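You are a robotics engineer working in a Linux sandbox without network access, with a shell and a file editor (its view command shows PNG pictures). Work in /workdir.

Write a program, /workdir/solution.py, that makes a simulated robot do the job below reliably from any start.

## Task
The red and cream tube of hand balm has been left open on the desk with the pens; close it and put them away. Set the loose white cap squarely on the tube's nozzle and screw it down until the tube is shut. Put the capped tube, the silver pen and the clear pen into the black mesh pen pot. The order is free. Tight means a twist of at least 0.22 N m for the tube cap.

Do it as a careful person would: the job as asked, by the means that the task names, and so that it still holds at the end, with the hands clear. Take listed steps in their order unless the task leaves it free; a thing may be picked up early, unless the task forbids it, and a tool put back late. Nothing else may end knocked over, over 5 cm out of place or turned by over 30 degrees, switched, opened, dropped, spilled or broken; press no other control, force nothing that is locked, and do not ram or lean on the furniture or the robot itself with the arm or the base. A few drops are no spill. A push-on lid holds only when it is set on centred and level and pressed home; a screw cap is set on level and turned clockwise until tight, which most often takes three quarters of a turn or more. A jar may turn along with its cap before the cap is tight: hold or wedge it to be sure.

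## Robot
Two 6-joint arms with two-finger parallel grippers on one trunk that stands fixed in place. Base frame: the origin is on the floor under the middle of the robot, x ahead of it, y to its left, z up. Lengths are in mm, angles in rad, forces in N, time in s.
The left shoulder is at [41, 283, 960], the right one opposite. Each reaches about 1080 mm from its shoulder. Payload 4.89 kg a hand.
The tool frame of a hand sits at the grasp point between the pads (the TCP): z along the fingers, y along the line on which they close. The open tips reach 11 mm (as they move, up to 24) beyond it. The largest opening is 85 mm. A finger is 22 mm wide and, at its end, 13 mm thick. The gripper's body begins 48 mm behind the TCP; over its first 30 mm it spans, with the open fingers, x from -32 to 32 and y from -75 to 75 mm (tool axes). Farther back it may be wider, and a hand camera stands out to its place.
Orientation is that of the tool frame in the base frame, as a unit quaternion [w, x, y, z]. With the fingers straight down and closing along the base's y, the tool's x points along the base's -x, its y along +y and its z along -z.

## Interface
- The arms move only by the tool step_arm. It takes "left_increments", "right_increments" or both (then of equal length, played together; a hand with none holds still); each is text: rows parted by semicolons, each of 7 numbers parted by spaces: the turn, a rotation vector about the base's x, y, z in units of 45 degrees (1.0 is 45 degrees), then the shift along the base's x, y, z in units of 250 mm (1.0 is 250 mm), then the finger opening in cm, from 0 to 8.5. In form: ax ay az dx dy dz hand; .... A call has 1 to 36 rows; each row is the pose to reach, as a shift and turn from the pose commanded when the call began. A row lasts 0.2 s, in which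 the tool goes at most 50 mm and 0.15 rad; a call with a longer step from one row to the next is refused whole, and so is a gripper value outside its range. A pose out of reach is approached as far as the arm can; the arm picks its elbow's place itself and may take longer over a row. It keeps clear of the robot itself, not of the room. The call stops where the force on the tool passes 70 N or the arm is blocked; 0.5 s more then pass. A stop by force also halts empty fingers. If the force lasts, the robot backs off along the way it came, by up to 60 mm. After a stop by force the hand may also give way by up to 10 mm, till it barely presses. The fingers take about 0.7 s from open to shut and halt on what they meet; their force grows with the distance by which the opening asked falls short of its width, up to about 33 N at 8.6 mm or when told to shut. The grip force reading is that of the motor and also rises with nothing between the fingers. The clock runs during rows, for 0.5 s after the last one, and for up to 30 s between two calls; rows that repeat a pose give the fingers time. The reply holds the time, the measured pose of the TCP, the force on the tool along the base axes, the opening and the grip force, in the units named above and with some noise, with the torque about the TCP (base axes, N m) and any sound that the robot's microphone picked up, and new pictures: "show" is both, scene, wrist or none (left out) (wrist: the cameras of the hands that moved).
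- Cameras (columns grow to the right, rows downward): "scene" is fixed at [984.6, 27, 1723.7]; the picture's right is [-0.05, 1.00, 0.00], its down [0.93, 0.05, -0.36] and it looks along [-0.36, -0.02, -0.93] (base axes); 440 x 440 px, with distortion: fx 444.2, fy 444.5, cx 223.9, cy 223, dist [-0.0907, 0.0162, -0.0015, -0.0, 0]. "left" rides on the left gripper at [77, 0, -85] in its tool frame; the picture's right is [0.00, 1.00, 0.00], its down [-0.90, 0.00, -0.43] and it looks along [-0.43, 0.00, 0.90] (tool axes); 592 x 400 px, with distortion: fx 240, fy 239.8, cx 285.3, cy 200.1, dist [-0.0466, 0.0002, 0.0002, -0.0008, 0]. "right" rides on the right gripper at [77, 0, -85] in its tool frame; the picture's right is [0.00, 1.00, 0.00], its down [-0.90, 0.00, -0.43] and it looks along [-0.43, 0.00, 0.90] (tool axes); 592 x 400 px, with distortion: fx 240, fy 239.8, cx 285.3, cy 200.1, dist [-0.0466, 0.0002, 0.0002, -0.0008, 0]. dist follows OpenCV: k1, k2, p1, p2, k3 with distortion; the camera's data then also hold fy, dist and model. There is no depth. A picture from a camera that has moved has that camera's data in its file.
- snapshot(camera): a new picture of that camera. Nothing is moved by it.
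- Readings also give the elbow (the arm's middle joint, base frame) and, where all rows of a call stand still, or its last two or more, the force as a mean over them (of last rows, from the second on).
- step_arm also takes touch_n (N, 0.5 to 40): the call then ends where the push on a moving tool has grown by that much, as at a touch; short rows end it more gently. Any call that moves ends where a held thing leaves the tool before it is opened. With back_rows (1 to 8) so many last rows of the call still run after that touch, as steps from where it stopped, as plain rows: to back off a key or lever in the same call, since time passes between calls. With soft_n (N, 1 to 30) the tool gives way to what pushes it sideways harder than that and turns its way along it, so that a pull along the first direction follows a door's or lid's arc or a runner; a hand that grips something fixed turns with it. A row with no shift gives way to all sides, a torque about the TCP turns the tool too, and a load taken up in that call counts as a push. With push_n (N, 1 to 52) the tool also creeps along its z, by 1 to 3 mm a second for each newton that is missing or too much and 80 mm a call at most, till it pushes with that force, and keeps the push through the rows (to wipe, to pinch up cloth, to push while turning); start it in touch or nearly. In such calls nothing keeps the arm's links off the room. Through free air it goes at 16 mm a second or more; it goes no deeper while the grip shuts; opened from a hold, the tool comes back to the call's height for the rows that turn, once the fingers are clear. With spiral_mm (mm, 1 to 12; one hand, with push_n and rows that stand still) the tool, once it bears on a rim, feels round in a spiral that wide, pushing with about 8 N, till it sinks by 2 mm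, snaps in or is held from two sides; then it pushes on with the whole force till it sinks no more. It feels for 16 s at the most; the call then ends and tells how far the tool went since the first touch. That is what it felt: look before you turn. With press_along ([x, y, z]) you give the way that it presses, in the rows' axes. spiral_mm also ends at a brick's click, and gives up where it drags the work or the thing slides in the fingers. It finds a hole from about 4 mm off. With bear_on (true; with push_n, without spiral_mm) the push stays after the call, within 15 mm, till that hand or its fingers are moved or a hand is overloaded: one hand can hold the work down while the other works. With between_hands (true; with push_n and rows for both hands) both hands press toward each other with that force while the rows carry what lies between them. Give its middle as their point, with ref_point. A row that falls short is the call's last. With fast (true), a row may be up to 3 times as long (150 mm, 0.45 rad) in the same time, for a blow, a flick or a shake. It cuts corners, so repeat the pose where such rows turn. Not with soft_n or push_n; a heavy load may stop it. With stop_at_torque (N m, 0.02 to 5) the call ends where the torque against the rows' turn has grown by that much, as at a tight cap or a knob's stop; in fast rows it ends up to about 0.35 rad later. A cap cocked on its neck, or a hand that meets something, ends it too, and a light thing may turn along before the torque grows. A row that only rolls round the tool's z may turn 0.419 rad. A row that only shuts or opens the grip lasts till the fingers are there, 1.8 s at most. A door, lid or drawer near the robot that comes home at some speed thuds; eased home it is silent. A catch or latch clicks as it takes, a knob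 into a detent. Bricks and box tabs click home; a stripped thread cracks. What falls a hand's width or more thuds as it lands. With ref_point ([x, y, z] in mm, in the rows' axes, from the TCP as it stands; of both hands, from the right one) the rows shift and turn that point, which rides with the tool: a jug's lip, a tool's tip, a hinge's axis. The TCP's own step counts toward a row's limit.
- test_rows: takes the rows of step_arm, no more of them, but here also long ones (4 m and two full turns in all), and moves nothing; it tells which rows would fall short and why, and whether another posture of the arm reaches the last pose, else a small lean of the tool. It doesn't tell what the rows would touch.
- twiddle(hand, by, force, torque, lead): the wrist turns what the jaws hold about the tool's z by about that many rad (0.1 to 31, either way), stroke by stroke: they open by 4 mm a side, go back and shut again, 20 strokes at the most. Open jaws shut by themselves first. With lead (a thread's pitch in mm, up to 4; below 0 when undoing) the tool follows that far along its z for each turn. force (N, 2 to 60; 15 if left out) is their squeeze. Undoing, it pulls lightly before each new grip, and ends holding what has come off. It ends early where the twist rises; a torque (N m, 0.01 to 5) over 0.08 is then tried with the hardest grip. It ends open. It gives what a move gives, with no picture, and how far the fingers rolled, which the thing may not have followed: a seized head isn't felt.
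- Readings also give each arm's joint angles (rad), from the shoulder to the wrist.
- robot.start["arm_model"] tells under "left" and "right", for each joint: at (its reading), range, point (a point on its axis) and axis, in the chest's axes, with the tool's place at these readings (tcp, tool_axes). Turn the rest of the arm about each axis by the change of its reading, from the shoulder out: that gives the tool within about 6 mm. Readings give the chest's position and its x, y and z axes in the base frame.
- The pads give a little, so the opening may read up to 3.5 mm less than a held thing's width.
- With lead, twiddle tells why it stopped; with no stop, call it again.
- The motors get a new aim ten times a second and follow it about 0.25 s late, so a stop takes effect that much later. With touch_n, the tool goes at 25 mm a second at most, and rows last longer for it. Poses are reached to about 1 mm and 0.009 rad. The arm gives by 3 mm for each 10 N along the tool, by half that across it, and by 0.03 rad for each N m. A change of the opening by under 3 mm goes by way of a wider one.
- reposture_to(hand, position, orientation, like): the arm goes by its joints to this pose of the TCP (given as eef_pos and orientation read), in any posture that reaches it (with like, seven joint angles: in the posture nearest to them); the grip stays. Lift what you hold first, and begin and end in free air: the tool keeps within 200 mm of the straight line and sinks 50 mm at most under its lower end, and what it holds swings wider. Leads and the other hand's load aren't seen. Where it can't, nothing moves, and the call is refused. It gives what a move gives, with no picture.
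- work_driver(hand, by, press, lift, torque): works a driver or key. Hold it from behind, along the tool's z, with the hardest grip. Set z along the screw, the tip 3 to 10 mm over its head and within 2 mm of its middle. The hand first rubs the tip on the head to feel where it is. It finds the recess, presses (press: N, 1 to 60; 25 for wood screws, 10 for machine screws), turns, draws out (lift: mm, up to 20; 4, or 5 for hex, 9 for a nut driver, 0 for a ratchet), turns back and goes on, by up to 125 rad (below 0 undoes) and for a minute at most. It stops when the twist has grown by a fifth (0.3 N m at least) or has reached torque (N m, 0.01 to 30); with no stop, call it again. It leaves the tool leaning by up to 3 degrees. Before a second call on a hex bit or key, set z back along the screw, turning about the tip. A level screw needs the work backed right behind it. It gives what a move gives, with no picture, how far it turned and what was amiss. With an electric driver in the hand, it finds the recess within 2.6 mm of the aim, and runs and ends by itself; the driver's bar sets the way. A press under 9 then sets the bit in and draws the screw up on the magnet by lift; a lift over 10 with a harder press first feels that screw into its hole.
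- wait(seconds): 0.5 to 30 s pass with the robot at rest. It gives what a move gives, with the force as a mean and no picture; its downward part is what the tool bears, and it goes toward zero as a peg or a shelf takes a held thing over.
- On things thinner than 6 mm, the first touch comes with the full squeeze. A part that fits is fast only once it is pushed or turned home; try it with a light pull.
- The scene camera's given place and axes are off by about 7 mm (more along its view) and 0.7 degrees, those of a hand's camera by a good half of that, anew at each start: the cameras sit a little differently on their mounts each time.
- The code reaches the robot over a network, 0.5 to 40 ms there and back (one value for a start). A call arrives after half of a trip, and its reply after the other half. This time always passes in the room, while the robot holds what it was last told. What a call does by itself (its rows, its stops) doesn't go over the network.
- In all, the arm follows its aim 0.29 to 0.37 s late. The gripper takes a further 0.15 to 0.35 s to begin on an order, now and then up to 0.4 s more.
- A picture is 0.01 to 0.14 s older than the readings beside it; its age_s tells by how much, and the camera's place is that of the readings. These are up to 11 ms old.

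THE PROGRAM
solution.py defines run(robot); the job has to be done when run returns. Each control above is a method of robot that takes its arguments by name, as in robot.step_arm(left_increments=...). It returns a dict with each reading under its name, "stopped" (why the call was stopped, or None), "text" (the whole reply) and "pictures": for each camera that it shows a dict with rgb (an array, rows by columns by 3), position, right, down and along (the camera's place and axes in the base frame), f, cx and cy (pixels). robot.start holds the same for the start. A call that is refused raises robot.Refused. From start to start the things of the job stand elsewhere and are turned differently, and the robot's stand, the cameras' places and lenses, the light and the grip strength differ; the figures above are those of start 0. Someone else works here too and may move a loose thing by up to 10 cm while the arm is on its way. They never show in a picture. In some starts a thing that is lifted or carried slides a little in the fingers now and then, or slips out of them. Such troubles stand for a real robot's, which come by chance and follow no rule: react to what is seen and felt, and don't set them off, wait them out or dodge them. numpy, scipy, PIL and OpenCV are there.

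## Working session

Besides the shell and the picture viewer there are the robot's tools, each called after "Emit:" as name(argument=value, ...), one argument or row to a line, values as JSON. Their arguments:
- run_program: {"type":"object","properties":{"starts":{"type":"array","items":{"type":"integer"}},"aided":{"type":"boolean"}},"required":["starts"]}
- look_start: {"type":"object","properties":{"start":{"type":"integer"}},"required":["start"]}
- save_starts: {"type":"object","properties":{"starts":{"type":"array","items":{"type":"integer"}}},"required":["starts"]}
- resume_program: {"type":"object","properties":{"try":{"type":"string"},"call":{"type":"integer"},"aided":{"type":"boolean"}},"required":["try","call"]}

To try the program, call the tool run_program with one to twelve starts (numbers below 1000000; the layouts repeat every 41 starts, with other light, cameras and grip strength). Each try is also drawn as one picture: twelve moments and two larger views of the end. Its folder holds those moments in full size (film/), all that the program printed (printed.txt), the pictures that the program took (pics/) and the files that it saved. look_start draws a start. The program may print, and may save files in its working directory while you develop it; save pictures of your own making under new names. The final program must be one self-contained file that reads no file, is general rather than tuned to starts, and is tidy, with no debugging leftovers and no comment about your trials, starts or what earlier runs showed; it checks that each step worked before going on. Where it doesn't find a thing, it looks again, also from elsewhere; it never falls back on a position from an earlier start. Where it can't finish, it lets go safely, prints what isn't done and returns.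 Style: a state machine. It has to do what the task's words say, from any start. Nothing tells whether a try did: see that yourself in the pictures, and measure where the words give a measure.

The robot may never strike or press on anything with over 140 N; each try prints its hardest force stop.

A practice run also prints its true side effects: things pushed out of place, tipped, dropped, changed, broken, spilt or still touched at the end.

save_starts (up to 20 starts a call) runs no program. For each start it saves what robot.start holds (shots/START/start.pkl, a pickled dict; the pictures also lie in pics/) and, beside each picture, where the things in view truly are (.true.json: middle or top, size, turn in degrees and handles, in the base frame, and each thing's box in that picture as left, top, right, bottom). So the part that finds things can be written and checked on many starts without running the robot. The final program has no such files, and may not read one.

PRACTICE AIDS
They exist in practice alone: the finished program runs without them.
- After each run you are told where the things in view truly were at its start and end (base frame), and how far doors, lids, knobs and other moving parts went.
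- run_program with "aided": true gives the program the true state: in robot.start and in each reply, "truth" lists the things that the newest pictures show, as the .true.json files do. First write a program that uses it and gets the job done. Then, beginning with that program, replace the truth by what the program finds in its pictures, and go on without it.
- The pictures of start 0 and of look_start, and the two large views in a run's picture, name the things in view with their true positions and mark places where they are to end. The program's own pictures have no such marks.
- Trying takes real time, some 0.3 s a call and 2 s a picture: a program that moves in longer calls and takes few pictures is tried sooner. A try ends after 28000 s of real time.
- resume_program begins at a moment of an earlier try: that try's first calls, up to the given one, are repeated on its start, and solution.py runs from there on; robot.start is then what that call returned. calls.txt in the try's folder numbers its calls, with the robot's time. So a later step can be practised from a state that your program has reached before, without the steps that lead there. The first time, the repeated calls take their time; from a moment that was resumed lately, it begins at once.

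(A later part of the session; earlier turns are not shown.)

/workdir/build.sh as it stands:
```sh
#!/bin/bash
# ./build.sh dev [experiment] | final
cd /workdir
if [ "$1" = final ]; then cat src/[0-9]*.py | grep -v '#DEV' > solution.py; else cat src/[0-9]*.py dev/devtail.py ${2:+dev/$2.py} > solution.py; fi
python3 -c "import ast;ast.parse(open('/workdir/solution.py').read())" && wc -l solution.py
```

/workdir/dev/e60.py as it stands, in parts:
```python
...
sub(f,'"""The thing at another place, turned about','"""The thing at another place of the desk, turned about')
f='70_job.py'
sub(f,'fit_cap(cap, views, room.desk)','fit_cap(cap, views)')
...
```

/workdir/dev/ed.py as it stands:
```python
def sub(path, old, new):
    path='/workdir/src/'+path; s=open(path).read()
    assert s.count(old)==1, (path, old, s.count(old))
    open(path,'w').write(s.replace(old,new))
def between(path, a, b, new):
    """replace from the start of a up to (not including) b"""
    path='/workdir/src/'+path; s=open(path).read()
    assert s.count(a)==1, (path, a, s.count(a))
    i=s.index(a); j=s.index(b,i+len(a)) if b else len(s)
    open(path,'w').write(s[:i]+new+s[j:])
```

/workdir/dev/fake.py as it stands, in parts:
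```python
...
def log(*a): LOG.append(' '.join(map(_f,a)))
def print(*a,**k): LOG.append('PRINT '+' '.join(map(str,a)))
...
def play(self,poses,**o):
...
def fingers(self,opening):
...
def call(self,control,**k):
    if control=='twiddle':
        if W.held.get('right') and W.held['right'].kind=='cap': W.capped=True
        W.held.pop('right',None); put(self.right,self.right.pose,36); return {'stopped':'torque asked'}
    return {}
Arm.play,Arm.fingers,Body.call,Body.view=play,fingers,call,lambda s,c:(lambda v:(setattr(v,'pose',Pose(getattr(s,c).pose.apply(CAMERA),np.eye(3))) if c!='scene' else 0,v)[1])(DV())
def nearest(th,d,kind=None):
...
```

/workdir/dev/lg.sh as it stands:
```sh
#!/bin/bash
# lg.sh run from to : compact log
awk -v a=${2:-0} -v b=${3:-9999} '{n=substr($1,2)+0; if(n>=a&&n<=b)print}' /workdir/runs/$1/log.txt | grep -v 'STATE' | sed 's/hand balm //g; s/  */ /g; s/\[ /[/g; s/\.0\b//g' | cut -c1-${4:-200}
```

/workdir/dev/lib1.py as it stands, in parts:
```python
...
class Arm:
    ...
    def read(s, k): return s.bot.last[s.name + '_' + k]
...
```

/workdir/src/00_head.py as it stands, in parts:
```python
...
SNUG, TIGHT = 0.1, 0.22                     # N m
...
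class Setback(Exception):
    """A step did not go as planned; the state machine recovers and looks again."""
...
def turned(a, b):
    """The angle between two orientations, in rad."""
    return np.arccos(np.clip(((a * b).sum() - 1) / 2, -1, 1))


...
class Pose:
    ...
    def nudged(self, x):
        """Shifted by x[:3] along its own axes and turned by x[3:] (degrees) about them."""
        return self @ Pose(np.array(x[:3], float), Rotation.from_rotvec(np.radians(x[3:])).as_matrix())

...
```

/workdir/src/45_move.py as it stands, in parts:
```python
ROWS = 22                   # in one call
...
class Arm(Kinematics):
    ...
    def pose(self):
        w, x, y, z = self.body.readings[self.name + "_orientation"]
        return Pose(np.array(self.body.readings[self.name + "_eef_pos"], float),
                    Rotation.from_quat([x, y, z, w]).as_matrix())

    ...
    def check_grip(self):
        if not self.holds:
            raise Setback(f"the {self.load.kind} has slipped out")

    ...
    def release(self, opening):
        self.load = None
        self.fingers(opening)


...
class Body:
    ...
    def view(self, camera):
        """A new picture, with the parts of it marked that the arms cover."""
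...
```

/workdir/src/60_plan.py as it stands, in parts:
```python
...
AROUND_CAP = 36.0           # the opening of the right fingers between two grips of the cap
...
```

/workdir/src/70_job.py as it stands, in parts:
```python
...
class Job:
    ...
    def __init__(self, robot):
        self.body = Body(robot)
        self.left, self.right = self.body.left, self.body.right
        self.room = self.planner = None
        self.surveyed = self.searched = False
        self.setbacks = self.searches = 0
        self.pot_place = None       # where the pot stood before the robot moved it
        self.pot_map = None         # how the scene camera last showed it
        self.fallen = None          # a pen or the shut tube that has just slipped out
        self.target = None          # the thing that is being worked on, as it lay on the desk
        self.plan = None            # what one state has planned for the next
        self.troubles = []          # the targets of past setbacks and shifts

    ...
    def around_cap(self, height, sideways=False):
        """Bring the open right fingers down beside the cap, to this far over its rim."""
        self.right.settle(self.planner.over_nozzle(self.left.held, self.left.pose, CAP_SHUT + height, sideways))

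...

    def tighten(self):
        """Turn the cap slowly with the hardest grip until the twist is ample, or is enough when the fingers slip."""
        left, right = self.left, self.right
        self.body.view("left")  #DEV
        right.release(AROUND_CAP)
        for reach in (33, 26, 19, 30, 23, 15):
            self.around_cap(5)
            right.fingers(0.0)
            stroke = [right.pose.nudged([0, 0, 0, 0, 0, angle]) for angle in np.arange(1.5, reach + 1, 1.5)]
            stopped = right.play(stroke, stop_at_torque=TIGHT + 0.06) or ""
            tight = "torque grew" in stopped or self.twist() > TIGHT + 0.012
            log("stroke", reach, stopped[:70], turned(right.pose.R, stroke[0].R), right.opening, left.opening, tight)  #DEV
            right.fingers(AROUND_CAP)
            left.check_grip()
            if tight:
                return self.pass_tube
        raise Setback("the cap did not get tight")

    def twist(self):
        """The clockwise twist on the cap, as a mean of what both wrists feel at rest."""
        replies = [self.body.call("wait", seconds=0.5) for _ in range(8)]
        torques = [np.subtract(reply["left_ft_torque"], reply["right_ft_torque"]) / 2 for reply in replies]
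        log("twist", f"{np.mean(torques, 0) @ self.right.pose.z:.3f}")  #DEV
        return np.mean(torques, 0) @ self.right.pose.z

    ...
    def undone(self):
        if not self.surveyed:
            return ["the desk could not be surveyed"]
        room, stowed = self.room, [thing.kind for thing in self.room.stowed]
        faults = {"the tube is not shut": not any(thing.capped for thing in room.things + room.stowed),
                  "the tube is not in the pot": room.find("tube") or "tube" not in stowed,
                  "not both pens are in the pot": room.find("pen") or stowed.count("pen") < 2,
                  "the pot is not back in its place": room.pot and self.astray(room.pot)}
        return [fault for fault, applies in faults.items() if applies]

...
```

```bash
cd /workdir/dev; for r in 33 268 224 178; do echo == $r; grep -A40 "\] open" ../runs/051_start$r/log.txt | sed 's/stopped in //; s/(right hand): the torque grew by the amount//' | cut -c1-170 | awk '/twist/{printf "%s ", $NF; next}{print}'; done; ./lg.sh 051_start33 50 140 200 | grep -E "shift|nudge|pot <|PRINT|pinch"; grep -c ok f2_a.txt f2_b.txt; awk '$2!="ok" || $13>4 || $9>0' f2_a.txt f2_b.txt
```

```text
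== 33
[158 326s] open
0.002 [167 338s] free 0.02 
[171 348s] free 0.03 
0.020 [187 368s]   call step_arm row 5  asked; the commanded pose is now the measured one []
[187 368s] stroke 0.225 row 5  0.06 22.00 [0.0, -0.04, 0.06] [-0.02, 0.02, -0.06] [-0.7, -0.2, 0.0]
0.025 [199 390s] stroke 0.240  0.54 22.40 [-0.01, 0.0, 0.2] [0.01, -0.03, -0.24] [0.5, -0.6, 0.4]
0.030 [213 414s] stroke 0.255  0.54 21.60 [-0.01, -0.07, 0.2] [0.03, 0.02, -0.2] [0.1, 0.0, -0.7]
0.029 [227 438s] stroke 0.270  0.55 21.90 [0.04, -0.01, 0.23] [-0.01, 0.0, -0.17] [-0.4, 0.7, 0.0]
0.034 [241 462s] stroke 0.285  0.54 21.60 [-0.02, -0.07, 0.19] [0.03, 0.06, -0.15] [0.1, 0.1, 0.7]
0.032 [255 487s] stroke 0.240  0.55 21.60 [0.0, -0.01, 0.21] [-0.01, 0.11, -0.19] [-1.0, 0.3, 0.5]
[260 502s] twiddle None 0.99
== 268
[116 235s] open
-0.003 [125 248s] free 0.02 
[127 255s] free 0.03 
-0.008 [143 274s]   call step_arm row 4  asked; the commanded pose is now the measured one []
[143 274s] stroke 0.225 row 4  0.05 22.70 [-0.03, -0.02, 0.05] [0.01, -0.01, 0.0] [-0.1, 0.0, 0.7]
0.020 [157 290s]   call step_arm row 4  asked; the commanded pose is now the measured one []
[157 290s] stroke 0.240 row 4  0.02 23.40 [-0.03, 0.04, -0.01] [0.04, -0.03, -0.02] [-1.0, 0.1, -1.2]
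0.008 [171 313s] stroke 0.255  0.54 23.10 [0.01, -0.03, 0.16] [0.04, 0.02, -0.19] [0.7, -0.2, 0.5]
0.019 [185 336s] stroke 0.270  0.54 22.80 [-0.02, -0.09, 0.19] [0.02, 0.0, -0.21] [1.0, 0.1, 0.6]
0.013 [199 359s] stroke 0.285  0.54 22.70 [-0.02, -0.05, 0.16] [-0.02, 0.04, -0.16] [-0.2, -0.5, -0.2]
-0.006 [213 376s]   call step_arm row 4  asked; the commanded pose is now the measured one []
[213 376s] stroke 0.240 row 4  0.01 22.30 [0.04, 0.14, -0.07] [-0.01, -0.02, 0.12] [-1.2, -0.1, 0.4]
[216 387s] twiddle None 0.99
== 224
[148 297s] open
0.002 [157 310s] free 0.02 
[161 319s] free 0.03 
-0.020 [177 340s]   call step_arm row 4  asked; the commanded pose is now the measured one []
[177 340s] stroke 0.225 row 4  0.05 20.90 [-0.02, 0.01, 0.06] [0.05, -0.02, -0.05] [-0.9, 0.9, 0.2]
0.013 [191 358s]   call step_arm row 10  asked; the commanded pose is now the measured one []
[191 358s] stroke 0.240 row 10 (right hand): the torque grew by the amoun 0.19 20.20 [0.02, 0.02, 0.03] [-0.01, 0.02, 0.0] [0.1, 1.0, 0.6]
0.013 [205 378s]   call step_arm row 10  asked; the commanded pose is now the measured one []
[205 378s] stroke 0.255 row 10 (right hand): the torque grew by the amoun 0.21 20.90 [-0.02, -0.02, 0.09] [0.02, -0.01, -0.05] [-0.3, 0.1, 1.2]
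0.026 [219 398s]   call step_arm row 13  asked; the commanded pose is now the measured one []
[219 398s] stroke 0.270 row 13 (right hand): the torque grew by the amoun 0.26 21.00 [-0.01, 0.0, -0.01] [0.01, 0.01, -0.01] [0.0, 0.3, 0.4]
0.033 [233 422s] stroke 0.285  0.54 20.70 [0.01, -0.07, 0.25] [0.05, 0.04, -0.31] [-1.1, -0.2, 0.3]
0.034 [247 442s]   call step_arm row 12  asked; the commanded pose is now the measured one []
[247 442s] stroke 0.240 row 12 (right hand): the torque grew by the amoun 0.25 21.20 [0.01, -0.01, 0.09] [0.02, -0.01, -0.09] [-0.6, -0.8, 0.8]
[252 457s] twiddle None 0.99
== 178
[145 289s] open
0.001 [154 302s] free 0.02 
[158 311s] free 0.03 
0.007 [173 332s]   call step_arm row 8  asked; the commanded pose is now the measured one []
[173 332s] stroke 0.225 row 8  0.15 22.20 [-0.01, 0.04, 0.08] [0.03, -0.02, 0.0] [0.2, 1.3, -0.2]
0.014 [187 352s]   call step_arm row 9  asked; the commanded pose is now the measured one []
[187 352s] stroke 0.240 row 9  0.16 21.20 [0.02, 0.03, 0.1] [-0.05, 0.08, -0.08] [-0.3, -0.3, -0.1]
0.021 [199 370s]   call step_arm row 12  asked; the commanded pose is now the measured one []
[199 370s] stroke 0.255 row 12 (right hand): the torque grew by the amoun 0.23 21.90 [0.0, 0.03, -0.04] [-0.01, -0.01, 0.02] [-0.4, 0.0, -0.1]
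0.018 [213 395s] stroke 0.270  0.55 21.60 [-0.04, -0.06, 0.23] [-0.02, 0.02, -0.3] [0.8, -0.6, 0.5]
0.006 [227 420s] stroke 0.285  0.54 21.80 [-0.02, -0.01, 0.29] [0.03, 0.1, -0.23] [-1.6, 0.0, 0.8]
0.023 [241 440s]   call step_arm row 11  asked; the commanded pose is now the measured one []
[241 440s] stroke 0.240 row 11 (right hand): the torque grew by the amoun 0.22 21.90 [0.01, 0.0, -0.04] [0.01, 0.0, 0.04] [0.2, 0.1, 1.2]
[245 453s] twiddle None 0.99
[58 119s] nudge left ([788.6 32.1 852.6] z 0/0 x 0) [26.9 -26.6 0. ]
[64 137s] pot <pot [788.6 -6.9 752.7] ax 0/0 s 0.87> <pot [791.6 -7.7 752.7] ax 0/0 s 0.12> [0, 0.11, 0.33]
[64 137s] PRINT Setback: the fingers did not get over the pot's rim.
[72 156s] shift left ([833. 176.8 774.6] z -0/0 x 90) ([806. 103. 774.6] z 0/0 x 90)
f2_a.txt:82
f2_b.txt:53
21 ok   7s calls 109 slips 0 hits 1 nudges 0 shifts 3 pot 0 {} 
1011 ok   5s calls 95 slips 0 hits 1 nudges 0 shifts 2 pot 0 {} 
1039 ok   5s calls 108 slips 0 hits 1 nudges 0 shifts 3 pot 0 {} 
```

```bash
cd /workdir/dev; python3 - <<'EOF'
from ed import *
s=open('/workdir/src/70_job.py').read()
a=s.index("    def tighten(self):"); b=s.index("    def twist(self):")
s=s[:a]+'''    def tighten(self):
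        """Turn the cap slowly with the hardest grip until the twist is ample or, if the fingers slip first, enough."""
        left, right = self.left, self.right
        self.body.view("left")  #DEV
        right.release(AROUND_CAP)
        for twist in TIGHT + np.array([0.06, 0.025, 0.015, 0.015, 0.01, 0.01]):
            self.around_cap(5)
            right.fingers(0.0)
            stroke = [right.pose.nudged([0, 0, 0, 0, 0, 1.5 * (row + 1)]) for row in range(ROWS)]
            stopped = right.play(stroke, stop_at_torque=twist - self.twist()) or ""
            log("stroke", f"{twist:.3f}", stopped[:70], turned(right.pose.R, stroke[0].R), right.opening, left.opening)  #DEV
            right.fingers(AROUND_CAP)
            left.check_grip()
            if "torque grew" in stopped:
                print(f"The cap is tight: it took a twist of {twist:.3f} N m.")
                self.tight = True
                return self.pass_tube
        raise Setback("the cap did not get tight")

'''+s[b:]
open('/workdir/src/70_job.py','w').write(s)
sub('70_job.py',"self.surveyed = self.searched = False","self.surveyed = self.searched = self.tight = False")
sub('70_job.py','''faults = {"the tube is not shut": not any(thing.capped for thing in room.things + room.stowed),''','''faults = {"the tube is not shut tight": not self.tight,''')
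s=open('fake.py').read()
s=s.replace("    return {}\nArm.play","    return {'left_ft_torque':[0,0,0],'right_ft_torque':[0,0,0]}\nArm.play"); open('fake.py','w').write(s)
EOF
python3 - <<'EOF'
import glob,cv2,numpy as np
rows=[]
for r in (32,37):
    fs=sorted(glob.glob(f'/workdir/runs/048_start{r}/pics/*_scene.png'))
    print(r,[f.split('/')[-1][:-4] for f in sorted(glob.glob(f'/workdir/runs/048_start{r}/pics/*.png'))][-42:])
    keep=[]
    for f in fs[-14:-2]:
        im=cv2.imread(f)[215:400,80:320]
        im=np.clip(im*1.5,0,255).astype(np.uint8)
        cv2.putText(im,f'{r}:'+f.split('/')[-1][:3],(3,14),0,0.5,(0,255,255),1)
        keep.append(im)
    rows+= [np.hstack(keep[:6]),np.hstack(keep[6:])]
cv2.imwrite('/workdir/pics/a.png',np.vstack(rows))
EOF
```

```text
32 ['114_left', '118_left', '119_right', '129_left', '130_right', '155_scene', '156_left', '157_right', '164_scene', '167_right', '171_right', '172_scene', '189_scene', '192_right', '197_right', '198_scene', '219_scene', '222_right', '229_left', '230_scene', '243_scene', '244_left', '245_right', '253_scene', '256_left', '260_left', '261_scene', '282_scene', '285_left', '291_right', '292_scene', '303_scene', '304_left', '305_right', '311_scene', '312_scene', '314_right', '317_right', '319_right', '322_right', '327_left', '329_left']
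37 ['143_left', '144_right', '155_left', '156_right', '182_scene', '183_left', '184_right', '192_scene', '195_right', '198_right', '199_scene', '217_scene', '220_right', '223_right', '224_scene', '245_scene', '248_right', '255_left', '256_scene', '270_scene', '271_left', '272_right', '278_scene', '281_left', '285_left', '292_right', '293_scene', '314_scene', '317_left', '321_left', '322_scene', '336_scene', '337_left', '338_right', '344_scene', '345_scene', '347_right', '350_right', '352_right', '356_left', '360_left', '362_left']
```

View /workdir/pics/a.png

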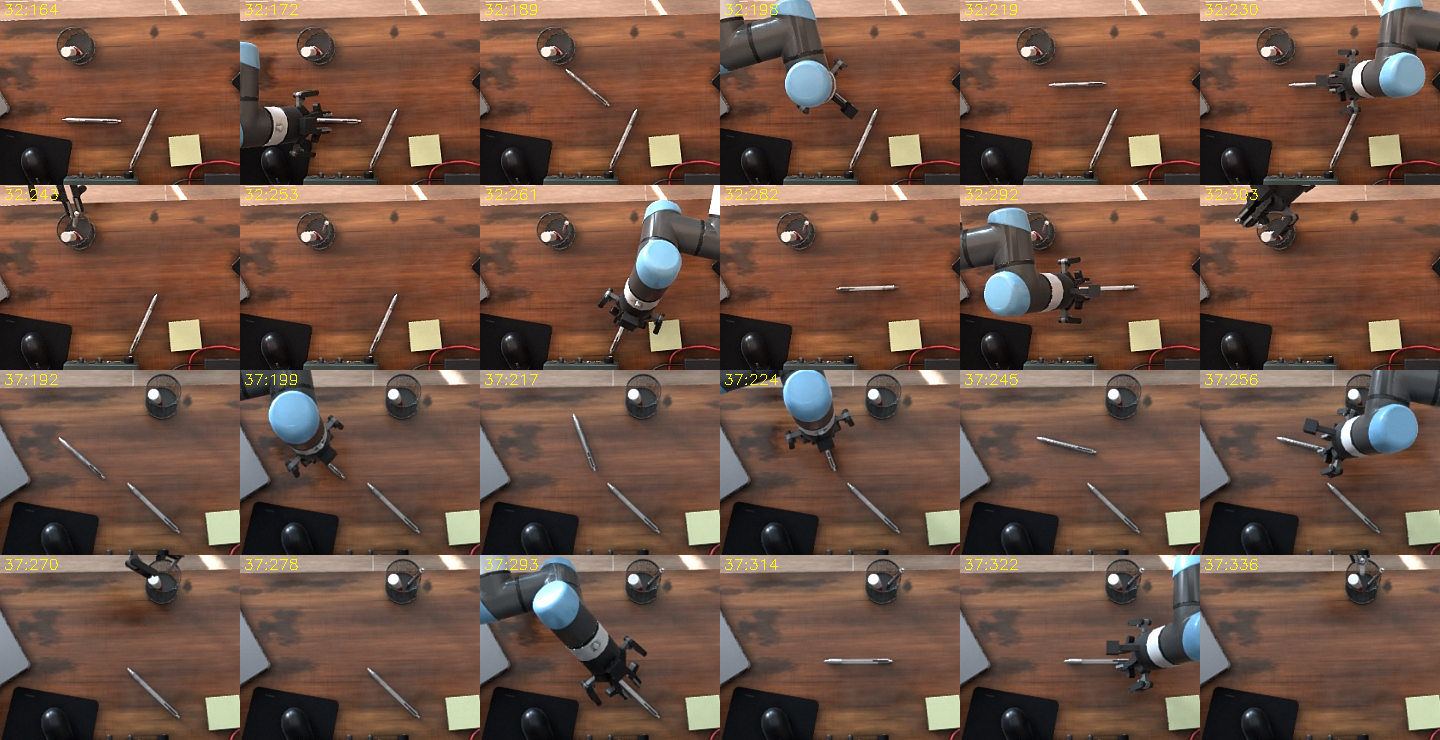

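```bash
cd /workdir/dev; pkill -f fake2.py; sleep 1; pkill -f fake2.py; wc -l f2_b.txt; awk '$2!="ok" || $13>4' f2_b.txt; OMP_NUM_THREADS=1 timeout 100 python3 fake2.py 5,2001; cd ..; ./build.sh final; cp solution.py dev/final_v3.py; awk 'length>120{print FNR": "length}' solution.py; diff dev/final_v2.py solution.py; cd dev; (OMP_NUM_THREADS=1 nohup sh -c "python3 fake2.py 1100:1160 > f2_c.txt 2>&1; python3 fake2.py 2000:2100 > f2_d.txt 2>&1" >/dev/null 2>&1 &)
```

```text
57 f2_b.txt
1053 ok   233s calls 149 slips 0 hits 0 nudges 2 shifts 5 pot 38 {} 
5 ok   5s calls 96 slips 0 hits 0 nudges 0 shifts 2 pot 0 {} 
2001 ok   12s calls 105 slips 1 hits 0 nudges 0 shifts 2 pot 33 {} 
2241 solution.py
1581c1581
<                 if stance:
---
>                 if stance and not self.approachable(stance, thing):
1657c1657
<         self.surveyed = self.searched = False
---
>         self.surveyed = self.searched = self.tight = False
2103c2103
<         """Turn the cap slowly with the hardest grip until the twist is ample, or is enough when the fingers slip."""
---
>         """Turn the cap slowly with the hardest grip until the twist is ample or, if the fingers slip first, enough."""
2106c2106
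<         for reach in (33, 26, 19, 30, 23, 15):
---
>         for twist in TIGHT + np.array([0.06, 0.025, 0.015, 0.015, 0.01, 0.01]):
2109,2111c2109,2110
<             stroke = [right.pose.nudged([0, 0, 0, 0, 0, angle]) for angle in np.arange(1.5, reach + 1, 1.5)]
<             stopped = right.play(stroke, stop_at_torque=TIGHT + 0.06) or ""
<             tight = "torque grew" in stopped or self.twist() > TIGHT + 0.012
---
>             stroke = [right.pose.nudged([0, 0, 0, 0, 0, 1.5 * (row + 1)]) for row in range(ROWS)]
>             stopped = right.play(stroke, stop_at_torque=twist - self.twist()) or ""
2114c2113,2115
<             if tight:
---
>             if "torque grew" in stopped:
>                 print(f"The cap is tight: it took a twist of {twist:.3f} N m.")
>                 self.tight = True
2217c2218
<         faults = {"the tube is not shut": not any(thing.capped for thing in room.things + room.stowed),
---
>         faults = {"the tube is not shut tight": not self.tight,
```

Emit:
run_program(
  starts=[74,300,305,311,323,329,334,344,354,356,365,373],
  aided=false,
)

```text
start 74: the program ran to its end; ended at 560 s after 284 calls; force stops 0; side effects: none; picture: runs/052_start74/film.png
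truly, at the start (base frame, mm): hand balm tube middle [899.0, 93.0, 759.0], turned -1.0 degrees; pen pot middle [787.0, -7.0, 802.0], turned 5.0 degrees; silver pen middle [954.0, -49.0, 758.0], turned -87.0 degrees; clear pen middle [1029.0, 1.0, 758.0], turned -116.0 degrees
truly, at the end (base frame, mm): hand balm tube middle [817.0, -47.0, 799.0], turned 24.0 degrees; pen pot middle [813.0, -31.0, 802.0], turned 3.0 degrees; silver pen middle [815.0, -6.0, 825.0], turned 79.0 degrees; clear pen middle [836.0, -40.0, 829.0], turned -38.0 degrees
truly, parts that move: volume knob turns from 0 (shut) to 270 (open) degrees: 0 at the start, 0 to 0 on the way, 0 at the end; mic gain knob turns from 0 (shut) to 270 (open) degrees: 0 at the start, 0 to 0 on the way, 0 at the end; line gain knob turns from 0 (shut) to 270 (open) degrees: 0 at the start, 0 to 0 on the way, 0 at the end; monitor screen turns from 0 (shut) to 16 (open) degrees: -0 at the start, -0 to -0 on the way, -0 at the end; mouse click button slides from 0 (shut) to 1 (open) mm: -0 at the start, -0 to -0 on the way, -0 at the end; monitor dimmer button slides from 0 (shut) to 2 (open) mm: -0 at the start, -0 to -0 on the way, -0 at the end; laptop second ctrl key slides from 0 (shut) to 1 (open) mm: -0 at the start, -0 to -0 on the way, -0 at the end; clear pen button slides from 0 (shut) to 4 (open) mm: -0 at the start, -0 to -0 on the way, -0 at the end
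The cap is tight: it took a twist of 0.245 N m.
Done: the shut tube and both pens are in the pot.

start 300: the program ran to its end; ended at 491 s after 250 calls; force stops 0; side effects: none; picture: runs/052_start300/film.png
truly, at the start (base frame, mm): hand balm tube middle [849.0, 93.0, 759.0], turned -1.0 degrees; pen pot middle [793.0, -150.0, 802.0], turned -136.0 degrees; silver pen middle [908.0, -121.0, 758.0], turned -101.0 degrees; clear pen middle [1023.0, -40.0, 758.0], turned -134.0 degrees; bench side speaker level knob middle [961.0, -462.0, 970.0], turned to 135.0 degrees (shut 0.0, open 270.0)
truly, at the end (base frame, mm): hand balm tube middle [806.0, -160.0, 799.0], turned 53.0 degrees; pen pot middle [794.0, -151.0, 802.0], turned -135.0 degrees; silver pen middle [787.0, -125.0, 825.0], turned 102.0 degrees; clear pen middle [791.0, -165.0, 822.0], turned -54.0 degrees; tube cap middle [813.0, -166.0, 852.0], turned 1.0 degrees
truly, parts that move: bench side speaker level knob turns from 0 (shut) to 270 (open) degrees: 135 at the start, 135 to 135 on the way, 135 at the end; volume knob turns from 0 (shut) to 270 (open) degrees: 0 at the start, 0 to 0 on the way, 0 at the end; mic gain knob turns from 0 (shut) to 270 (open) degrees: 0 at the start, 0 to 0 on the way, 0 at the end; line gain knob turns from 0 (shut) to 270 (open) degrees: 0 at the start, 0 to 0 on the way, 0 at the end; monitor screen turns from 0 (shut) to 16 (open) degrees: -0 at the start, -0 to -0 on the way, -0 at the end; mouse click button slides from 0 (shut) to 1 (open) mm: -0 at the start, -0 to -0 on the way, -0 at the end; monitor dimmer button slides from 0 (shut) to 2 (open) mm: -0 at the start, -0 to -0 on the way, -0 at the end; laptop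 second ctrl key slides from 0 (shut) to 1 (open) mm: -0 at the start, -0 to -0 on the way, -0 at the end
The cap is tight: it took a twist of 0.280 N m.
Done: the shut tube and both pens are in the pot.

start 305: the program ran to its end; ended at 523 s after 263 calls; force stops 0; side effects: none; picture: runs/052_start305/film.png
truly, at the start (base frame, mm): hand balm tube middle [899.0, 93.0, 759.0], turned -1.0 degrees; pen pot middle [851.0, -143.0, 802.0], turned 152.0 degrees; silver pen middle [927.0, 3.0, 758.0], turned -19.0 degrees; clear pen middle [983.0, 172.0, 758.0], turned 98.0 degrees
truly, at the end (base frame, mm): hand balm tube middle [854.0, -156.0, 799.0], turned 12.0 degrees; pen pot middle [851.0, -143.0, 802.0], turned 152.0 degrees; silver pen middle [851.0, -117.0, 824.0], turned 74.0 degrees; clear pen middle [876.0, -133.0, 830.0], turned 20.0 degrees
truly, parts that move: volume knob turns from 0 (shut) to 270 (open) degrees: 0 at the start, 0 to 0 on the way, 0 at the end; mic gain knob turns from 0 (shut) to 270 (open) degrees: 0 at the start, 0 to 0 on the way, 0 at the end; line gain knob turns from 0 (shut) to 270 (open) degrees: 0 at the start, 0 to 0 on the way, 0 at the end; monitor screen turns from 0 (shut) to 16 (open) degrees: -0 at the start, -0 to -0 on the way, -0 at the end; mouse click button slides from 0 (shut) to 1 (open) mm: -0 at the start, -0 to -0 on the way, -0 at the end; clear pen button slides from 0 (shut) to 4 (open) mm: -0 at the start, -0 to -0 on the way, -0 at the end; monitor dimmer button slides from 0 (shut) to 2 (open) mm: -0 at the start, -0 to -0 on the way, -0 at the end; laptop second ctrl key slides from 0 (shut) to 1 (open) mm: -0 at the start, -0 to -0 on the way, -0 at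 the end
The cap is tight: it took a twist of 0.280 N m.
Done: the shut tube and both pens are in the pot.

start 311: the program ran to its end; ended at 521 s after 260 calls; force stops 0; side effects: none; picture: runs/052_start311/film.png
truly, at the start (base frame, mm): hand balm tube middle [899.0, 93.0, 759.0], turned -1.0 degrees; pen pot middle [853.0, -20.0, 802.0], turned 156.0 degrees; silver pen middle [970.0, -58.0, 758.0], turned -90.0 degrees; clear pen middle [1033.0, -19.0, 758.0], turned -63.0 degrees; bench side speaker level knob middle [1011.0, -462.0, 970.0], turned to 135.0 degrees (shut 0.0, open 270.0); grey laptop lid middle [907.0, -450.0, 770.0], turned to -0.0 degrees (shut 0.0, open 105.0)
truly, at the end (base frame, mm): hand balm tube middle [845.0, -30.0, 799.0], turned 160.0 degrees; pen pot middle [853.0, -20.0, 802.0], turned 156.0 degrees; silver pen middle [866.0, 3.0, 825.0], turned 63.0 degrees; clear pen middle [848.0, 7.0, 831.0], turned 101.0 degrees
truly, parts that move: bench side speaker level knob turns from 0 (shut) to 270 (open) degrees: 135 at the start, 135 to 135 on the way, 135 at the end; grey laptop lid turns from 0 (shut) to 105 (open) degrees: -0 at the start, -0 to -0 on the way, -0 at the end; volume knob turns from 0 (shut) to 270 (open) degrees: 0 at the start, 0 to 0 on the way, 0 at the end; mic gain knob turns from 0 (shut) to 270 (open) degrees: 0 at the start, 0 to 0 on the way, 0 at the end; monitor screen turns from 0 (shut) to 16 (open) degrees: -0 at the start, -0 to -0 on the way, -0 at the end; line gain knob turns from 0 (shut) to 270 (open) degrees: 0 at the start, 0 to 0 on the way, 0 at the end; monitor dimmer button slides from 0 (shut) to 2 (open) mm: -0 at the start, -0 to -0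 on the way, -0 at the end; mouse click button slides from 0 (shut) to 1 (open) mm: -0 at the start, -0 to -0 on the way, -0 at the end
The cap is tight: it took a twist of 0.280 N m.
Done: the shut tube and both pens are in the pot.

start 323: the program ran to its end; ended at 694 s after 332 calls; force stops 0; side effects: none; picture: runs/052_start323/film.png
truly, at the start (base frame, mm): hand balm tube middle [849.0, 143.0, 759.0], turned -1.0 degrees; pen pot middle [762.0, 43.0, 802.0], turned -180.0 degrees; silver pen middle [878.0, 9.0, 758.0], turned 131.0 degrees; clear pen middle [974.0, 129.0, 758.0], turned -102.0 degrees; bench side speaker level knob middle [961.0, -412.0, 970.0], turned to 135.0 degrees (shut 0.0, open 270.0); bench side speaker power button middle [1022.0, -271.0, 968.0], slid to -0.0 (shut 0.0, open 2.0); grey laptop lid middle [857.0, -400.0, 770.0], turned to -0.0 degrees (shut 0.0, open 105.0)
truly, at the end (base frame, mm): hand balm tube middle [795.0, 7.0, 799.0], turned 17.0 degrees; pen pot middle [789.0, 19.0, 802.0], turned 180.0 degrees; silver pen middle [787.0, 46.0, 825.0], turned 95.0 degrees; clear pen middle [812.0, 15.0, 828.0], turned -33.0 degrees
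truly, parts that move: bench side speaker level knob turns from 0 (shut) to 270 (open) degrees: 135 at the start, 135 to 135 on the way, 135 at the end; bench side speaker power button slides from 0 (shut) to 2 (open) mm: -0 at the start, -0 to -0 on the way, -0 at the end; grey laptop lid turns from 0 (shut) to 105 (open) degrees: -0 at the start, -0 to -0 on the way, -0 at the end; volume knob turns from 0 (shut) to 270 (open) degrees: 0 at the start, 0 to 0 on the way, 0 at the end; mic gain knob turns from 0 (shut) to 270 (open) degrees: 0 at the start, 0 to 0 on the way, 0 at the end; line gain knob turns from 0 (shut) to 270 (open) degrees: 0 at the start, 0 to 0 on the way, 0 at the end; monitor screen turns from 0 (shut) to 16 (open) degrees: -0 at the start, -0 to -0 on the way, -0 at the end; mouse click button slides from 0 (shut) to 1 (open) mm: -0 at the start, -0 to -0 on the way, -0 at the end
The cap is tight: it took a twist of 0.280 N m.
Done: the shut tube and both pens are in the pot.

start 329: the program ran to its end; ended at 502 s after 248 calls; force stops 0; side effects: none; picture: runs/052_start329/film.png
truly, at the start (base frame, mm): hand balm tube middle [799.0, 93.0, 759.0], turned -1.0 degrees; pen pot middle [793.0, -30.0, 802.0], turned -168.0 degrees; silver pen middle [882.0, -87.0, 758.0], turned 109.0 degrees; clear pen middle [917.0, 131.0, 758.0], turned 89.0 degrees; bench side speaker level knob middle [911.0, -462.0, 970.0], turned to 135.0 degrees (shut 0.0, open 270.0); grey laptop lid middle [807.0, -450.0, 770.0], turned to -0.0 degrees (shut 0.0, open 105.0); grey laptop middle [808.0, -451.0, 759.0], turned -147.0 degrees
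truly, at the end (base frame, mm): hand balm tube middle [800.0, -49.0, 799.0], turned 19.0 degrees; pen pot middle [794.0, -33.0, 802.0], turned -171.0 degrees; silver pen middle [779.0, -18.0, 823.0], turned 121.0 degrees; clear pen middle [820.0, -38.0, 830.0], turned -22.0 degrees
truly, parts that move: bench side speaker level knob turns from 0 (shut) to 270 (open) degrees: 135 at the start, 135 to 135 on the way, 135 at the end; grey laptop lid turns from 0 (shut) to 105 (open) degrees: -0 at the start, -0 to -0 on the way, -0 at the end; volume knob turns from 0 (shut) to 270 (open) degrees: 0 at the start, 0 to 0 on the way, 0 at the end; mic gain knob turns from 0 (shut) to 270 (open) degrees: 0 at the start, 0 to 0 on the way, 0 at the end; line gain knob turns from 0 (shut) to 270 (open) degrees: 0 at the start, 0 to 0 on the way, 0 at the end; monitor screen turns from 0 (shut) to 16 (open) degrees: -0 at the start, -0 to -0 on the way, -0 at the end; mouse click button slides from 0 (shut) to 1 (open) mm: -0 at the start, -0 to -0 on the way, -0 at the end; monitor dimmer button slides from 0 (shut) to 2 (open) mm: -0 at the start, -0 to -0 on the way, -0 at the end
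The cap is tight: it took a twist of 0.280 N m.
Done: the shut tube and both pens are in the pot.

start 334: the program ran to its end; ended at 511 s after 255 calls; force stops 0; side effects: none; picture: runs/052_start334/film.png
truly, at the start (base frame, mm): hand balm tube middle [849.0, 143.0, 759.0], turned -1.0 degrees; pen pot middle [779.0, -111.0, 802.0], turned -100.0 degrees; silver pen middle [883.0, -59.0, 758.0], turned -106.0 degrees; clear pen middle [978.0, 65.0, 758.0], turned 99.0 degrees
truly, at the end (base frame, mm): hand balm tube middle [795.0, -127.0, 799.0], turned 57.0 degrees; pen pot middle [783.0, -116.0, 802.0], turned -96.0 degrees; silver pen middle [772.0, -94.0, 824.0], turned 133.0 degrees; clear pen middle [781.0, -129.0, 822.0], turned -61.0 degrees; tube cap middle [803.0, -131.0, 852.0], turned 5.0 degrees
truly, parts that move: volume knob turns from 0 (shut) to 270 (open) degrees: 0 at the start, 0 to 0 on the way, 0 at the end; mic gain knob turns from 0 (shut) to 270 (open) degrees: 0 at the start, 0 to 0 on the way, 0 at the end; line gain knob turns from 0 (shut) to 270 (open) degrees: 0 at the start, 0 to 0 on the way, 0 at the end; monitor screen turns from 0 (shut) to 16 (open) degrees: -0 at the start, -0 to -0 on the way, -0 at the end; mouse click button slides from 0 (shut) to 1 (open) mm: -0 at the start, -0 to -0 on the way, -0 at the end; silver pen button slides from 0 (shut) to 4 (open) mm: -0 at the start, -0 to -0 on the way, -0 at the end; monitor dimmer button slides from 0 (shut) to 2 (open) mm: -0 at the start, -0 to -0 on the way, -0 at the end; monitor brighter button slides from 0 (shut) to 2 (open) mm: -0 at the start, -0 to -0 on the way, -0 at the end
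The cap is tight: it took a twist of 0.280 N m.
Done: the shut tube and both pens are in the pot.

start 344: the program ran to its end; ended at 647 s after 343 calls; force stops 0; side effects: none; picture: runs/052_start344/film.png
truly, at the start (base frame, mm): hand balm tube middle [899.0, 43.0, 759.0], turned -1.0 degrees; pen pot middle [896.0, -104.0, 802.0], turned 136.0 degrees; silver pen middle [1006.0, -140.0, 758.0], turned 90.0 degrees; clear pen middle [1022.0, 38.0, 758.0], turned -175.0 degrees
truly, at the end (base frame, mm): hand balm tube middle [890.0, -94.0, 799.0], turned 32.0 degrees; pen pot middle [896.0, -104.0, 802.0], turned 136.0 degrees; silver pen middle [902.0, -130.0, 825.0], turned -79.0 degrees; clear pen middle [923.0, -105.0, 831.0], turned 6.0 degrees
truly, parts that move: volume knob turns from 0 (shut) to 270 (open) degrees: 0 at the start, 0 to 0 on the way, 0 at the end; mic gain knob turns from 0 (shut) to 270 (open) degrees: 0 at the start, 0 to 0 on the way, 0 at the end; monitor screen turns from 0 (shut) to 16 (open) degrees: -0 at the start, -0 to -0 on the way, -0 at the end; laptop second ctrl key slides from 0 (shut) to 1 (open) mm: -0 at the start, -0 to -0 on the way, -0 at the end; line gain knob turns from 0 (shut) to 270 (open) degrees: 0 at the start, 0 to 0 on the way, 0 at the end; laptop fn key slides from 0 (shut) to 1 (open) mm: -0 at the start, -0 to -0 on the way, -0 at the end; laptop second shift key slides from 0 (shut) to 1 (open) mm: -0 at the start, -0 to -0 on the way, -0 at the end; laptop second alt key slides from 0 (shut) to 1 (open) mm: -0 at the start, -0 to -0 on the way, -0 at the end
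Setback: the left hand was stopped: stopped in row 7 (left hand): the held thing left the tool; the commanded pose is now the measured one.
Setback: the left hand was stopped: stopped in row 7 (left hand): the held thing left the tool; the commanded pose is now the measured one.
The cap is tight: it took a twist of 0.280 N m.
Setback: the fingers met something over the pen.
Done: the shut tube and both pens are in the pot.

start 354: the program ran to its end; ended at 582 s after 288 calls; force stops 0; side effects: none; picture: runs/052_start354/film.png
truly, at the start (base frame, mm): hand balm tube middle [849.0, 43.0, 759.0], turned -1.0 degrees; pen pot middle [804.0, -233.0, 802.0], turned -79.0 degrees; silver pen middle [889.0, -153.0, 758.0], turned 87.0 degrees; clear pen middle [1017.0, -91.0, 758.0], turned 31.0 degrees; tube cap middle [820.0, 130.0, 760.0], turned -90.0 degrees
truly, at the end (base frame, mm): hand balm tube middle [818.0, -251.0, 799.0], turned 40.0 degrees; pen pot middle [809.0, -239.0, 802.0], turned -81.0 degrees; clear pen middle [833.0, -238.0, 829.0], turned -20.0 degrees; tube cap middle [824.0, -258.0, 852.0], turned -19.0 degrees
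truly, parts that move: volume knob turns from 0 (shut) to 270 (open) degrees: 0 at the start, 0 to 0 on the way, 0 at the end; monitor screen turns from 0 (shut) to 16 (open) degrees: -0 at the start, -0 to -0 on the way, -0 at the end; mic gain knob turns from 0 (shut) to 270 (open) degrees: 0 at the start, 0 to 0 on the way, 0 at the end; line gain knob turns from 0 (shut) to 270 (open) degrees: 0 at the start, 0 to 0 on the way, 0 at the end; laptop second ctrl key slides from 0 (shut) to 1 (open) mm: -0 at the start, -0 to -0 on the way, -0 at the end; silver pen button slides from 0 (shut) to 4 (open) mm: -0 at the start, -0 to -0 on the way, -0 at the end; laptop fn key slides from 0 (shut) to 1 (open) mm: -0 at the start, -0 to -0 on the way, -0 at the end; laptop second shift key slides from 0 (shut) to 1 (open) mm: -0 at the start, -0 to -0 on the way, -0 at the end
The cap is tight: it took a twist of 0.280 N m.
Setback: the left hand was stopped: stopped in row 7 (left hand): the held thing left the tool; the commanded pose is now the measured one.
Done: the shut tube and both pens are in the pot.

start 356: the program ran to its end; ended at 498 s after 254 calls; force stops 0; side effects: none; picture: runs/052_start356/film.png
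truly, at the start (base frame, mm): hand balm tube middle [849.0, 143.0, 759.0], turned -1.0 degrees; pen pot middle [843.0, -55.0, 802.0], turned 0.0 degrees; silver pen middle [965.0, 93.0, 758.0], turned -49.0 degrees; clear pen middle [935.0, 231.0, 758.0], turned 113.0 degrees; tube cap middle [820.0, 230.0, 760.0], turned -90.0 degrees; laptop space key middle [840.0, 567.0, 766.0], slid to -0.0 (shut 0.0, open 1.0); laptop second alt key middle [887.0, 515.0, 766.0], slid to -0.0 (shut 0.0, open 1.0); laptop fn key middle [906.0, 494.0, 766.0], slid to -0.0 (shut 0.0, open 1.0); black laptop middle [852.0, 565.0, 759.0], turned -48.0 degrees; laptop letter m key middle [876.0, 555.0, 766.0], slid to -0.0 (shut 0.0, open 1.0); laptop comma key middle [889.0, 541.0, 766.0], slid to -0.0 (shut 0.0, open 1.0); laptop second ctrl key middle [928.0, 469.0, 766.0], slid to -0.0 (shut 0.0, open 1.0); laptop letter n key middle [864.0, 569.0, 766.0], slid to -0.0 (shut 0.0, open 1.0); laptop full stop key middle [901.0, 527.0, 766.0], slid to -0.0 (shut 0.0, open 1.0); laptop alt key middle [795.0, 618.0, 766.0], slid to -0.0 (shut 0.0, open 1.0); laptop letter b key middle [851.0, 583.0, 766.0], slid to -0.0 (shut 0.0, open 1.0)
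truly, at the end (base frame, mm): hand balm tube middle [834.0, -43.0, 799.0], turned 31.0 degrees; pen pot middle [843.0, -55.0, 802.0], turned 0.0 degrees; silver pen middle [829.0, -77.0, 825.0], turned -122.0 degrees; clear pen middle [865.0, -71.0, 830.0], turned -40.0 degrees
truly, parts that move: laptop space key slides from 0 (shut) to 1 (open) mm: -0 at the start, -0 to -0 on the way, -0 at the end; laptop second alt key slides from 0 (shut) to 1 (open) mm: -0 at the start, -0 to -0 on the way, -0 at the end; laptop fn key slides from 0 (shut) to 1 (open) mm: -0 at the start, -0 to -0 on the way, -0 at the end; laptop letter m key slides from 0 (shut) to 1 (open) mm: -0 at the start, -0 to -0 on the way, -0 at the end; laptop comma key slides from 0 (shut) to 1 (open) mm: -0 at the start, -0 to -0 on the way, -0 at the end; laptop second ctrl key slides from 0 (shut) to 1 (open) mm: -0 at the start, -0 to -0 on the way, -0 at the end; laptop letter n key slides from 0 (shut) to 1 (open) mm: -0 at the start, -0 to -0 on the way, -0 at the end; laptop full stop key slides from 0 (shut) to 1 (open) mm: -0 at the start, -0 to -0 on the way, -0 at the end
The cap is tight: it took a twist of 0.280 N m.
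Done: the shut tube and both pens are in the pot.

start 365: the program ran to its end; ended at 629 s after 318 calls; force stops 0; side effects: none; picture: runs/052_start365/film.png
truly, at the start (base frame, mm): hand balm tube middle [849.0, 143.0, 759.0], turned -1.0 degrees; pen pot middle [749.0, 87.0, 802.0], turned -152.0 degrees; silver pen middle [881.0, -109.0, 758.0], turned 49.0 degrees; clear pen middle [998.0, 57.0, 758.0], turned 46.0 degrees; bench side speaker level knob middle [961.0, -412.0, 970.0], turned to 135.0 degrees (shut 0.0, open 270.0)
truly, at the end (base frame, mm): hand balm tube middle [763.0, 70.0, 799.0], turned 47.0 degrees; pen pot middle [752.0, 83.0, 802.0], turned -148.0 degrees; silver pen middle [756.0, 108.0, 824.0], turned 73.0 degrees; clear pen middle [748.0, 56.0, 830.0], turned -70.0 degrees
truly, parts that move: bench side speaker level knob turns from 0 (shut) to 270 (open) degrees: 135 at the start, 135 to 135 on the way, 135 at the end; volume knob turns from 0 (shut) to 270 (open) degrees: 0 at the start, 0 to 0 on the way, 0 at the end; mic gain knob turns from 0 (shut) to 270 (open) degrees: 0 at the start, 0 to 0 on the way, 0 at the end; line gain knob turns from 0 (shut) to 270 (open) degrees: 0 at the start, 0 to 0 on the way, 0 at the end; monitor screen turns from 0 (shut) to 16 (open) degrees: -0 at the start, -0 to -0 on the way, -0 at the end; mouse click button slides from 0 (shut) to 1 (open) mm: -0 at the start, -0 to -0 on the way, -0 at the end; monitor dimmer button slides from 0 (shut) to 2 (open) mm: -0 at the start, -0 to -0 on the way, -0 at the end; monitor brighter button slides from 0 (shut) to 2 (open) mm: -0 at the start, -0 to -0 on the way, -0 at the end
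The cap is tight: it took a twist of 0.280 N m.
Done: the shut tube and both pens are in the pot.

start 373: the program ran to its end; ended at 1075 s after 551 calls; force stops 0; side effects: none; picture: runs/052_start373/film.png
truly, at the start (base frame, mm): hand balm tube middle [849.0, 43.0, 759.0], turned -1.0 degrees; pen pot middle [921.0, -220.0, 802.0], turned 49.0 degrees; silver pen middle [927.0, -100.0, 758.0], turned 24.0 degrees; clear pen middle [969.0, 30.0, 758.0], turned -89.0 degrees
truly, at the end (base frame, mm): hand balm tube middle [908.0, -214.0, 799.0], turned -114.0 degrees; pen pot middle [921.0, -220.0, 802.0], turned 49.0 degrees; silver pen middle [937.0, -201.0, 824.0], turned 48.0 degrees; clear pen middle [933.0, -244.0, 830.0], turned -67.0 degrees
truly, parts that move: volume knob turns from 0 (shut) to 270 (open) degrees: 0 at the start, 0 to 0 on the way, 0 at the end; mic gain knob turns from 0 (shut) to 270 (open) degrees: 0 at the start, 0 to 0 on the way, 0 at the end; monitor screen turns from 0 (shut) to 16 (open) degrees: -0 at the start, -0 to -0 on the way, -0 at the end; line gain knob turns from 0 (shut) to 270 (open) degrees: 0 at the start, 0 to 0 on the way, 0 at the end; laptop second ctrl key slides from 0 (shut) to 1 (open) mm: -0 at the start, -0 to -0 on the way, -0 at the end; laptop fn key slides from 0 (shut) to 1 (open) mm: -0 at the start, -0 to -0 on the way, -0 at the end; laptop second shift key slides from 0 (shut) to 1 (open) mm: -0 at the start, -0 to -0 on the way, -0 at the end; laptop second alt key slides from 0 (shut) to 1 (open) mm: -0 at the start, -0 to -0 on the way, -0 at the end
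Setback: the right hand was stopped: stopped in row 13 (right hand): the held thing left the tool; the commanded pose is now the measured one.
Setback: the right hand was stopped: stopped in row 9 (right hand): the held thing left the tool; the commanded pose is now the measured one.
Setback: the left hand was stopped: stopped in row 21 (left hand): the held thing left the tool; the commanded pose is now the measured one.
The cap is tight: it took a twist of 0.280 N m.
Setback: the right hand was stopped: stopped in row 6 (right hand): the held thing left the tool; the commanded pose is now the measured one.
Setback: the left hand was stopped: stopped in row 7 (left hand): the held thing left the tool; the commanded pose is now the measured one.
Setback: the left hand was stopped: stopped in row 22 (left hand): the held thing left the tool; the commanded pose is now the measured one.
Done: the shut tube and both pens are in the pot.
```

```bash
cd /workdir; ls; ls runs | tail -15; ls runs/052_start354 runs/052_start354/film runs/052_start354/pics | tail -80; cat runs/052_start354/printed.txt; pgrep -fa fake2; cmp solution.py dev/final_v3.py && echo same
```

```text
build.sh
dev
pics
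runs
shots
solution.py
src
src_bak_0130
src_bak_0300
src_bak_1507
src_bak_1745
src_bak_2230
start0
summ.py
051_start224
051_start268
051_start33
052_start300
052_start305
052_start311
052_start323
052_start329
052_start334
052_start344
052_start354
052_start356
052_start365
052_start373
052_start74
097_scene.json
097_scene.png
115_right.json
115_right.png
116_left.json
116_left.png
120_left.json
120_left.png
121_right.json
121_right.png
129_left.json
129_left.png
130_right.json
130_right.png
169_scene.json
169_scene.png
170_left.json
170_left.png
171_right.json
171_right.png
178_scene.json
178_scene.png
181_right.json
181_right.png
188_left.json
188_left.png
189_scene.json
189_scene.png
204_scene.json
204_scene.png
205_left.json
205_left.png
206_right.json
206_right.png
215_scene.json
215_scene.png
218_right.json
218_right.png
221_right.json
221_right.png
222_scene.json
222_scene.png
242_scene.json
242_scene.png
245_right.json
245_right.png
252_left.json
252_left.png
253_scene.json
253_scene.png
271_scene.json
271_scene.png
274_right.json
274_right.png
280_left.json
280_left.png
281_scene.json
281_scene.png
295_scene.json
295_scene.png
296_left.json
296_left.png
297_right.json
297_right.png
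304_scene.json
304_scene.png
305_scene.json
305_scene.png
307_right.json
307_right.png
310_right.json
310_right.png
312_right.json
312_right.png
315_right.json
315_right.png
320_left.json
320_left.png
322_left.json
322_left.png
The cap is tight: it took a twist of 0.280 N m.
Setback: the left hand was stopped: stopped in row 7 (left hand): the held thing left the tool; the commanded pose is now the measured one.
Done: the shut tube and both pens are in the pot.
8377 sh -c python3 fake2.py 1100:1160 > f2_c.txt 2>&1; python3 fake2.py 2000:2100 > f2_d.txt 2>&1
same
```

```bash
cd /workdir; ls runs/052_start354 runs/052_start354/film; tail -40 runs/052_start354/calls.txt | cut -c1-200; cd dev; wc -l f2_c.txt f2_d.txt; awk '$2!="ok"' f2_c.txt f2_d.txt | head
```

```text
runs/052_start354:
calls.txt
film
film.png
pics
printed.txt
solution.py

runs/052_start354/film:
00_0s.png
01_36s.png
02_75s.png
03_107s.png
04_135s.png
05_217s.png
06_284s.png
07_347s.png
08_442s.png
09_470s.png
10_537s.png
11_582s.png
249 497.2 s step_arm
250 498.5 s step_arm
251 500.0 s step_arm
252 502.4 s step_arm
253 503.7 s step_arm
254 505.0 s step_arm
255 506.3 s step_arm
256 508.2 s step_arm
257 510.2 s step_arm
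258 515.5 s step_arm
259 518.5 s step_arm
260 518.6 s snapshot
261 518.6 s snapshot
262 518.6 s snapshot
263 523.0 s step_arm
264 525.7 s step_arm
265 527.3 s step_arm
266 529.6 s step_arm
267 534.7 s step_arm
268 536.8 s step_arm
269 536.8 s snapshot
270 537.8 s snapshot
271 543.1 s step_arm
272 543.1 s snapshot
273 548.4 s step_arm
274 550.1 s step_arm
275 550.1 s snapshot
276 555.2 s step_arm
277 555.2 s snapshot
278 560.4 s step_arm
279 561.9 s step_arm
280 561.9 s snapshot
281 567.2 s step_arm
282 568.0 s step_arm
283 572.8 s step_arm
284 572.8 s snapshot
285 575.8 s step_arm
286 575.8 s snapshot
287 577.4 s step_arm
288 582.1 s step_arm
  60 f2_c.txt
  67 f2_d.txt
 127 total
2061 FAIL 177s calls 231 slips 5 hits 0 nudges 1 shifts 13 pot 38 {"the cap can't be reached.": 3} PRINT Not done: the tube is not shut tight; the tube is not in the pot.
```

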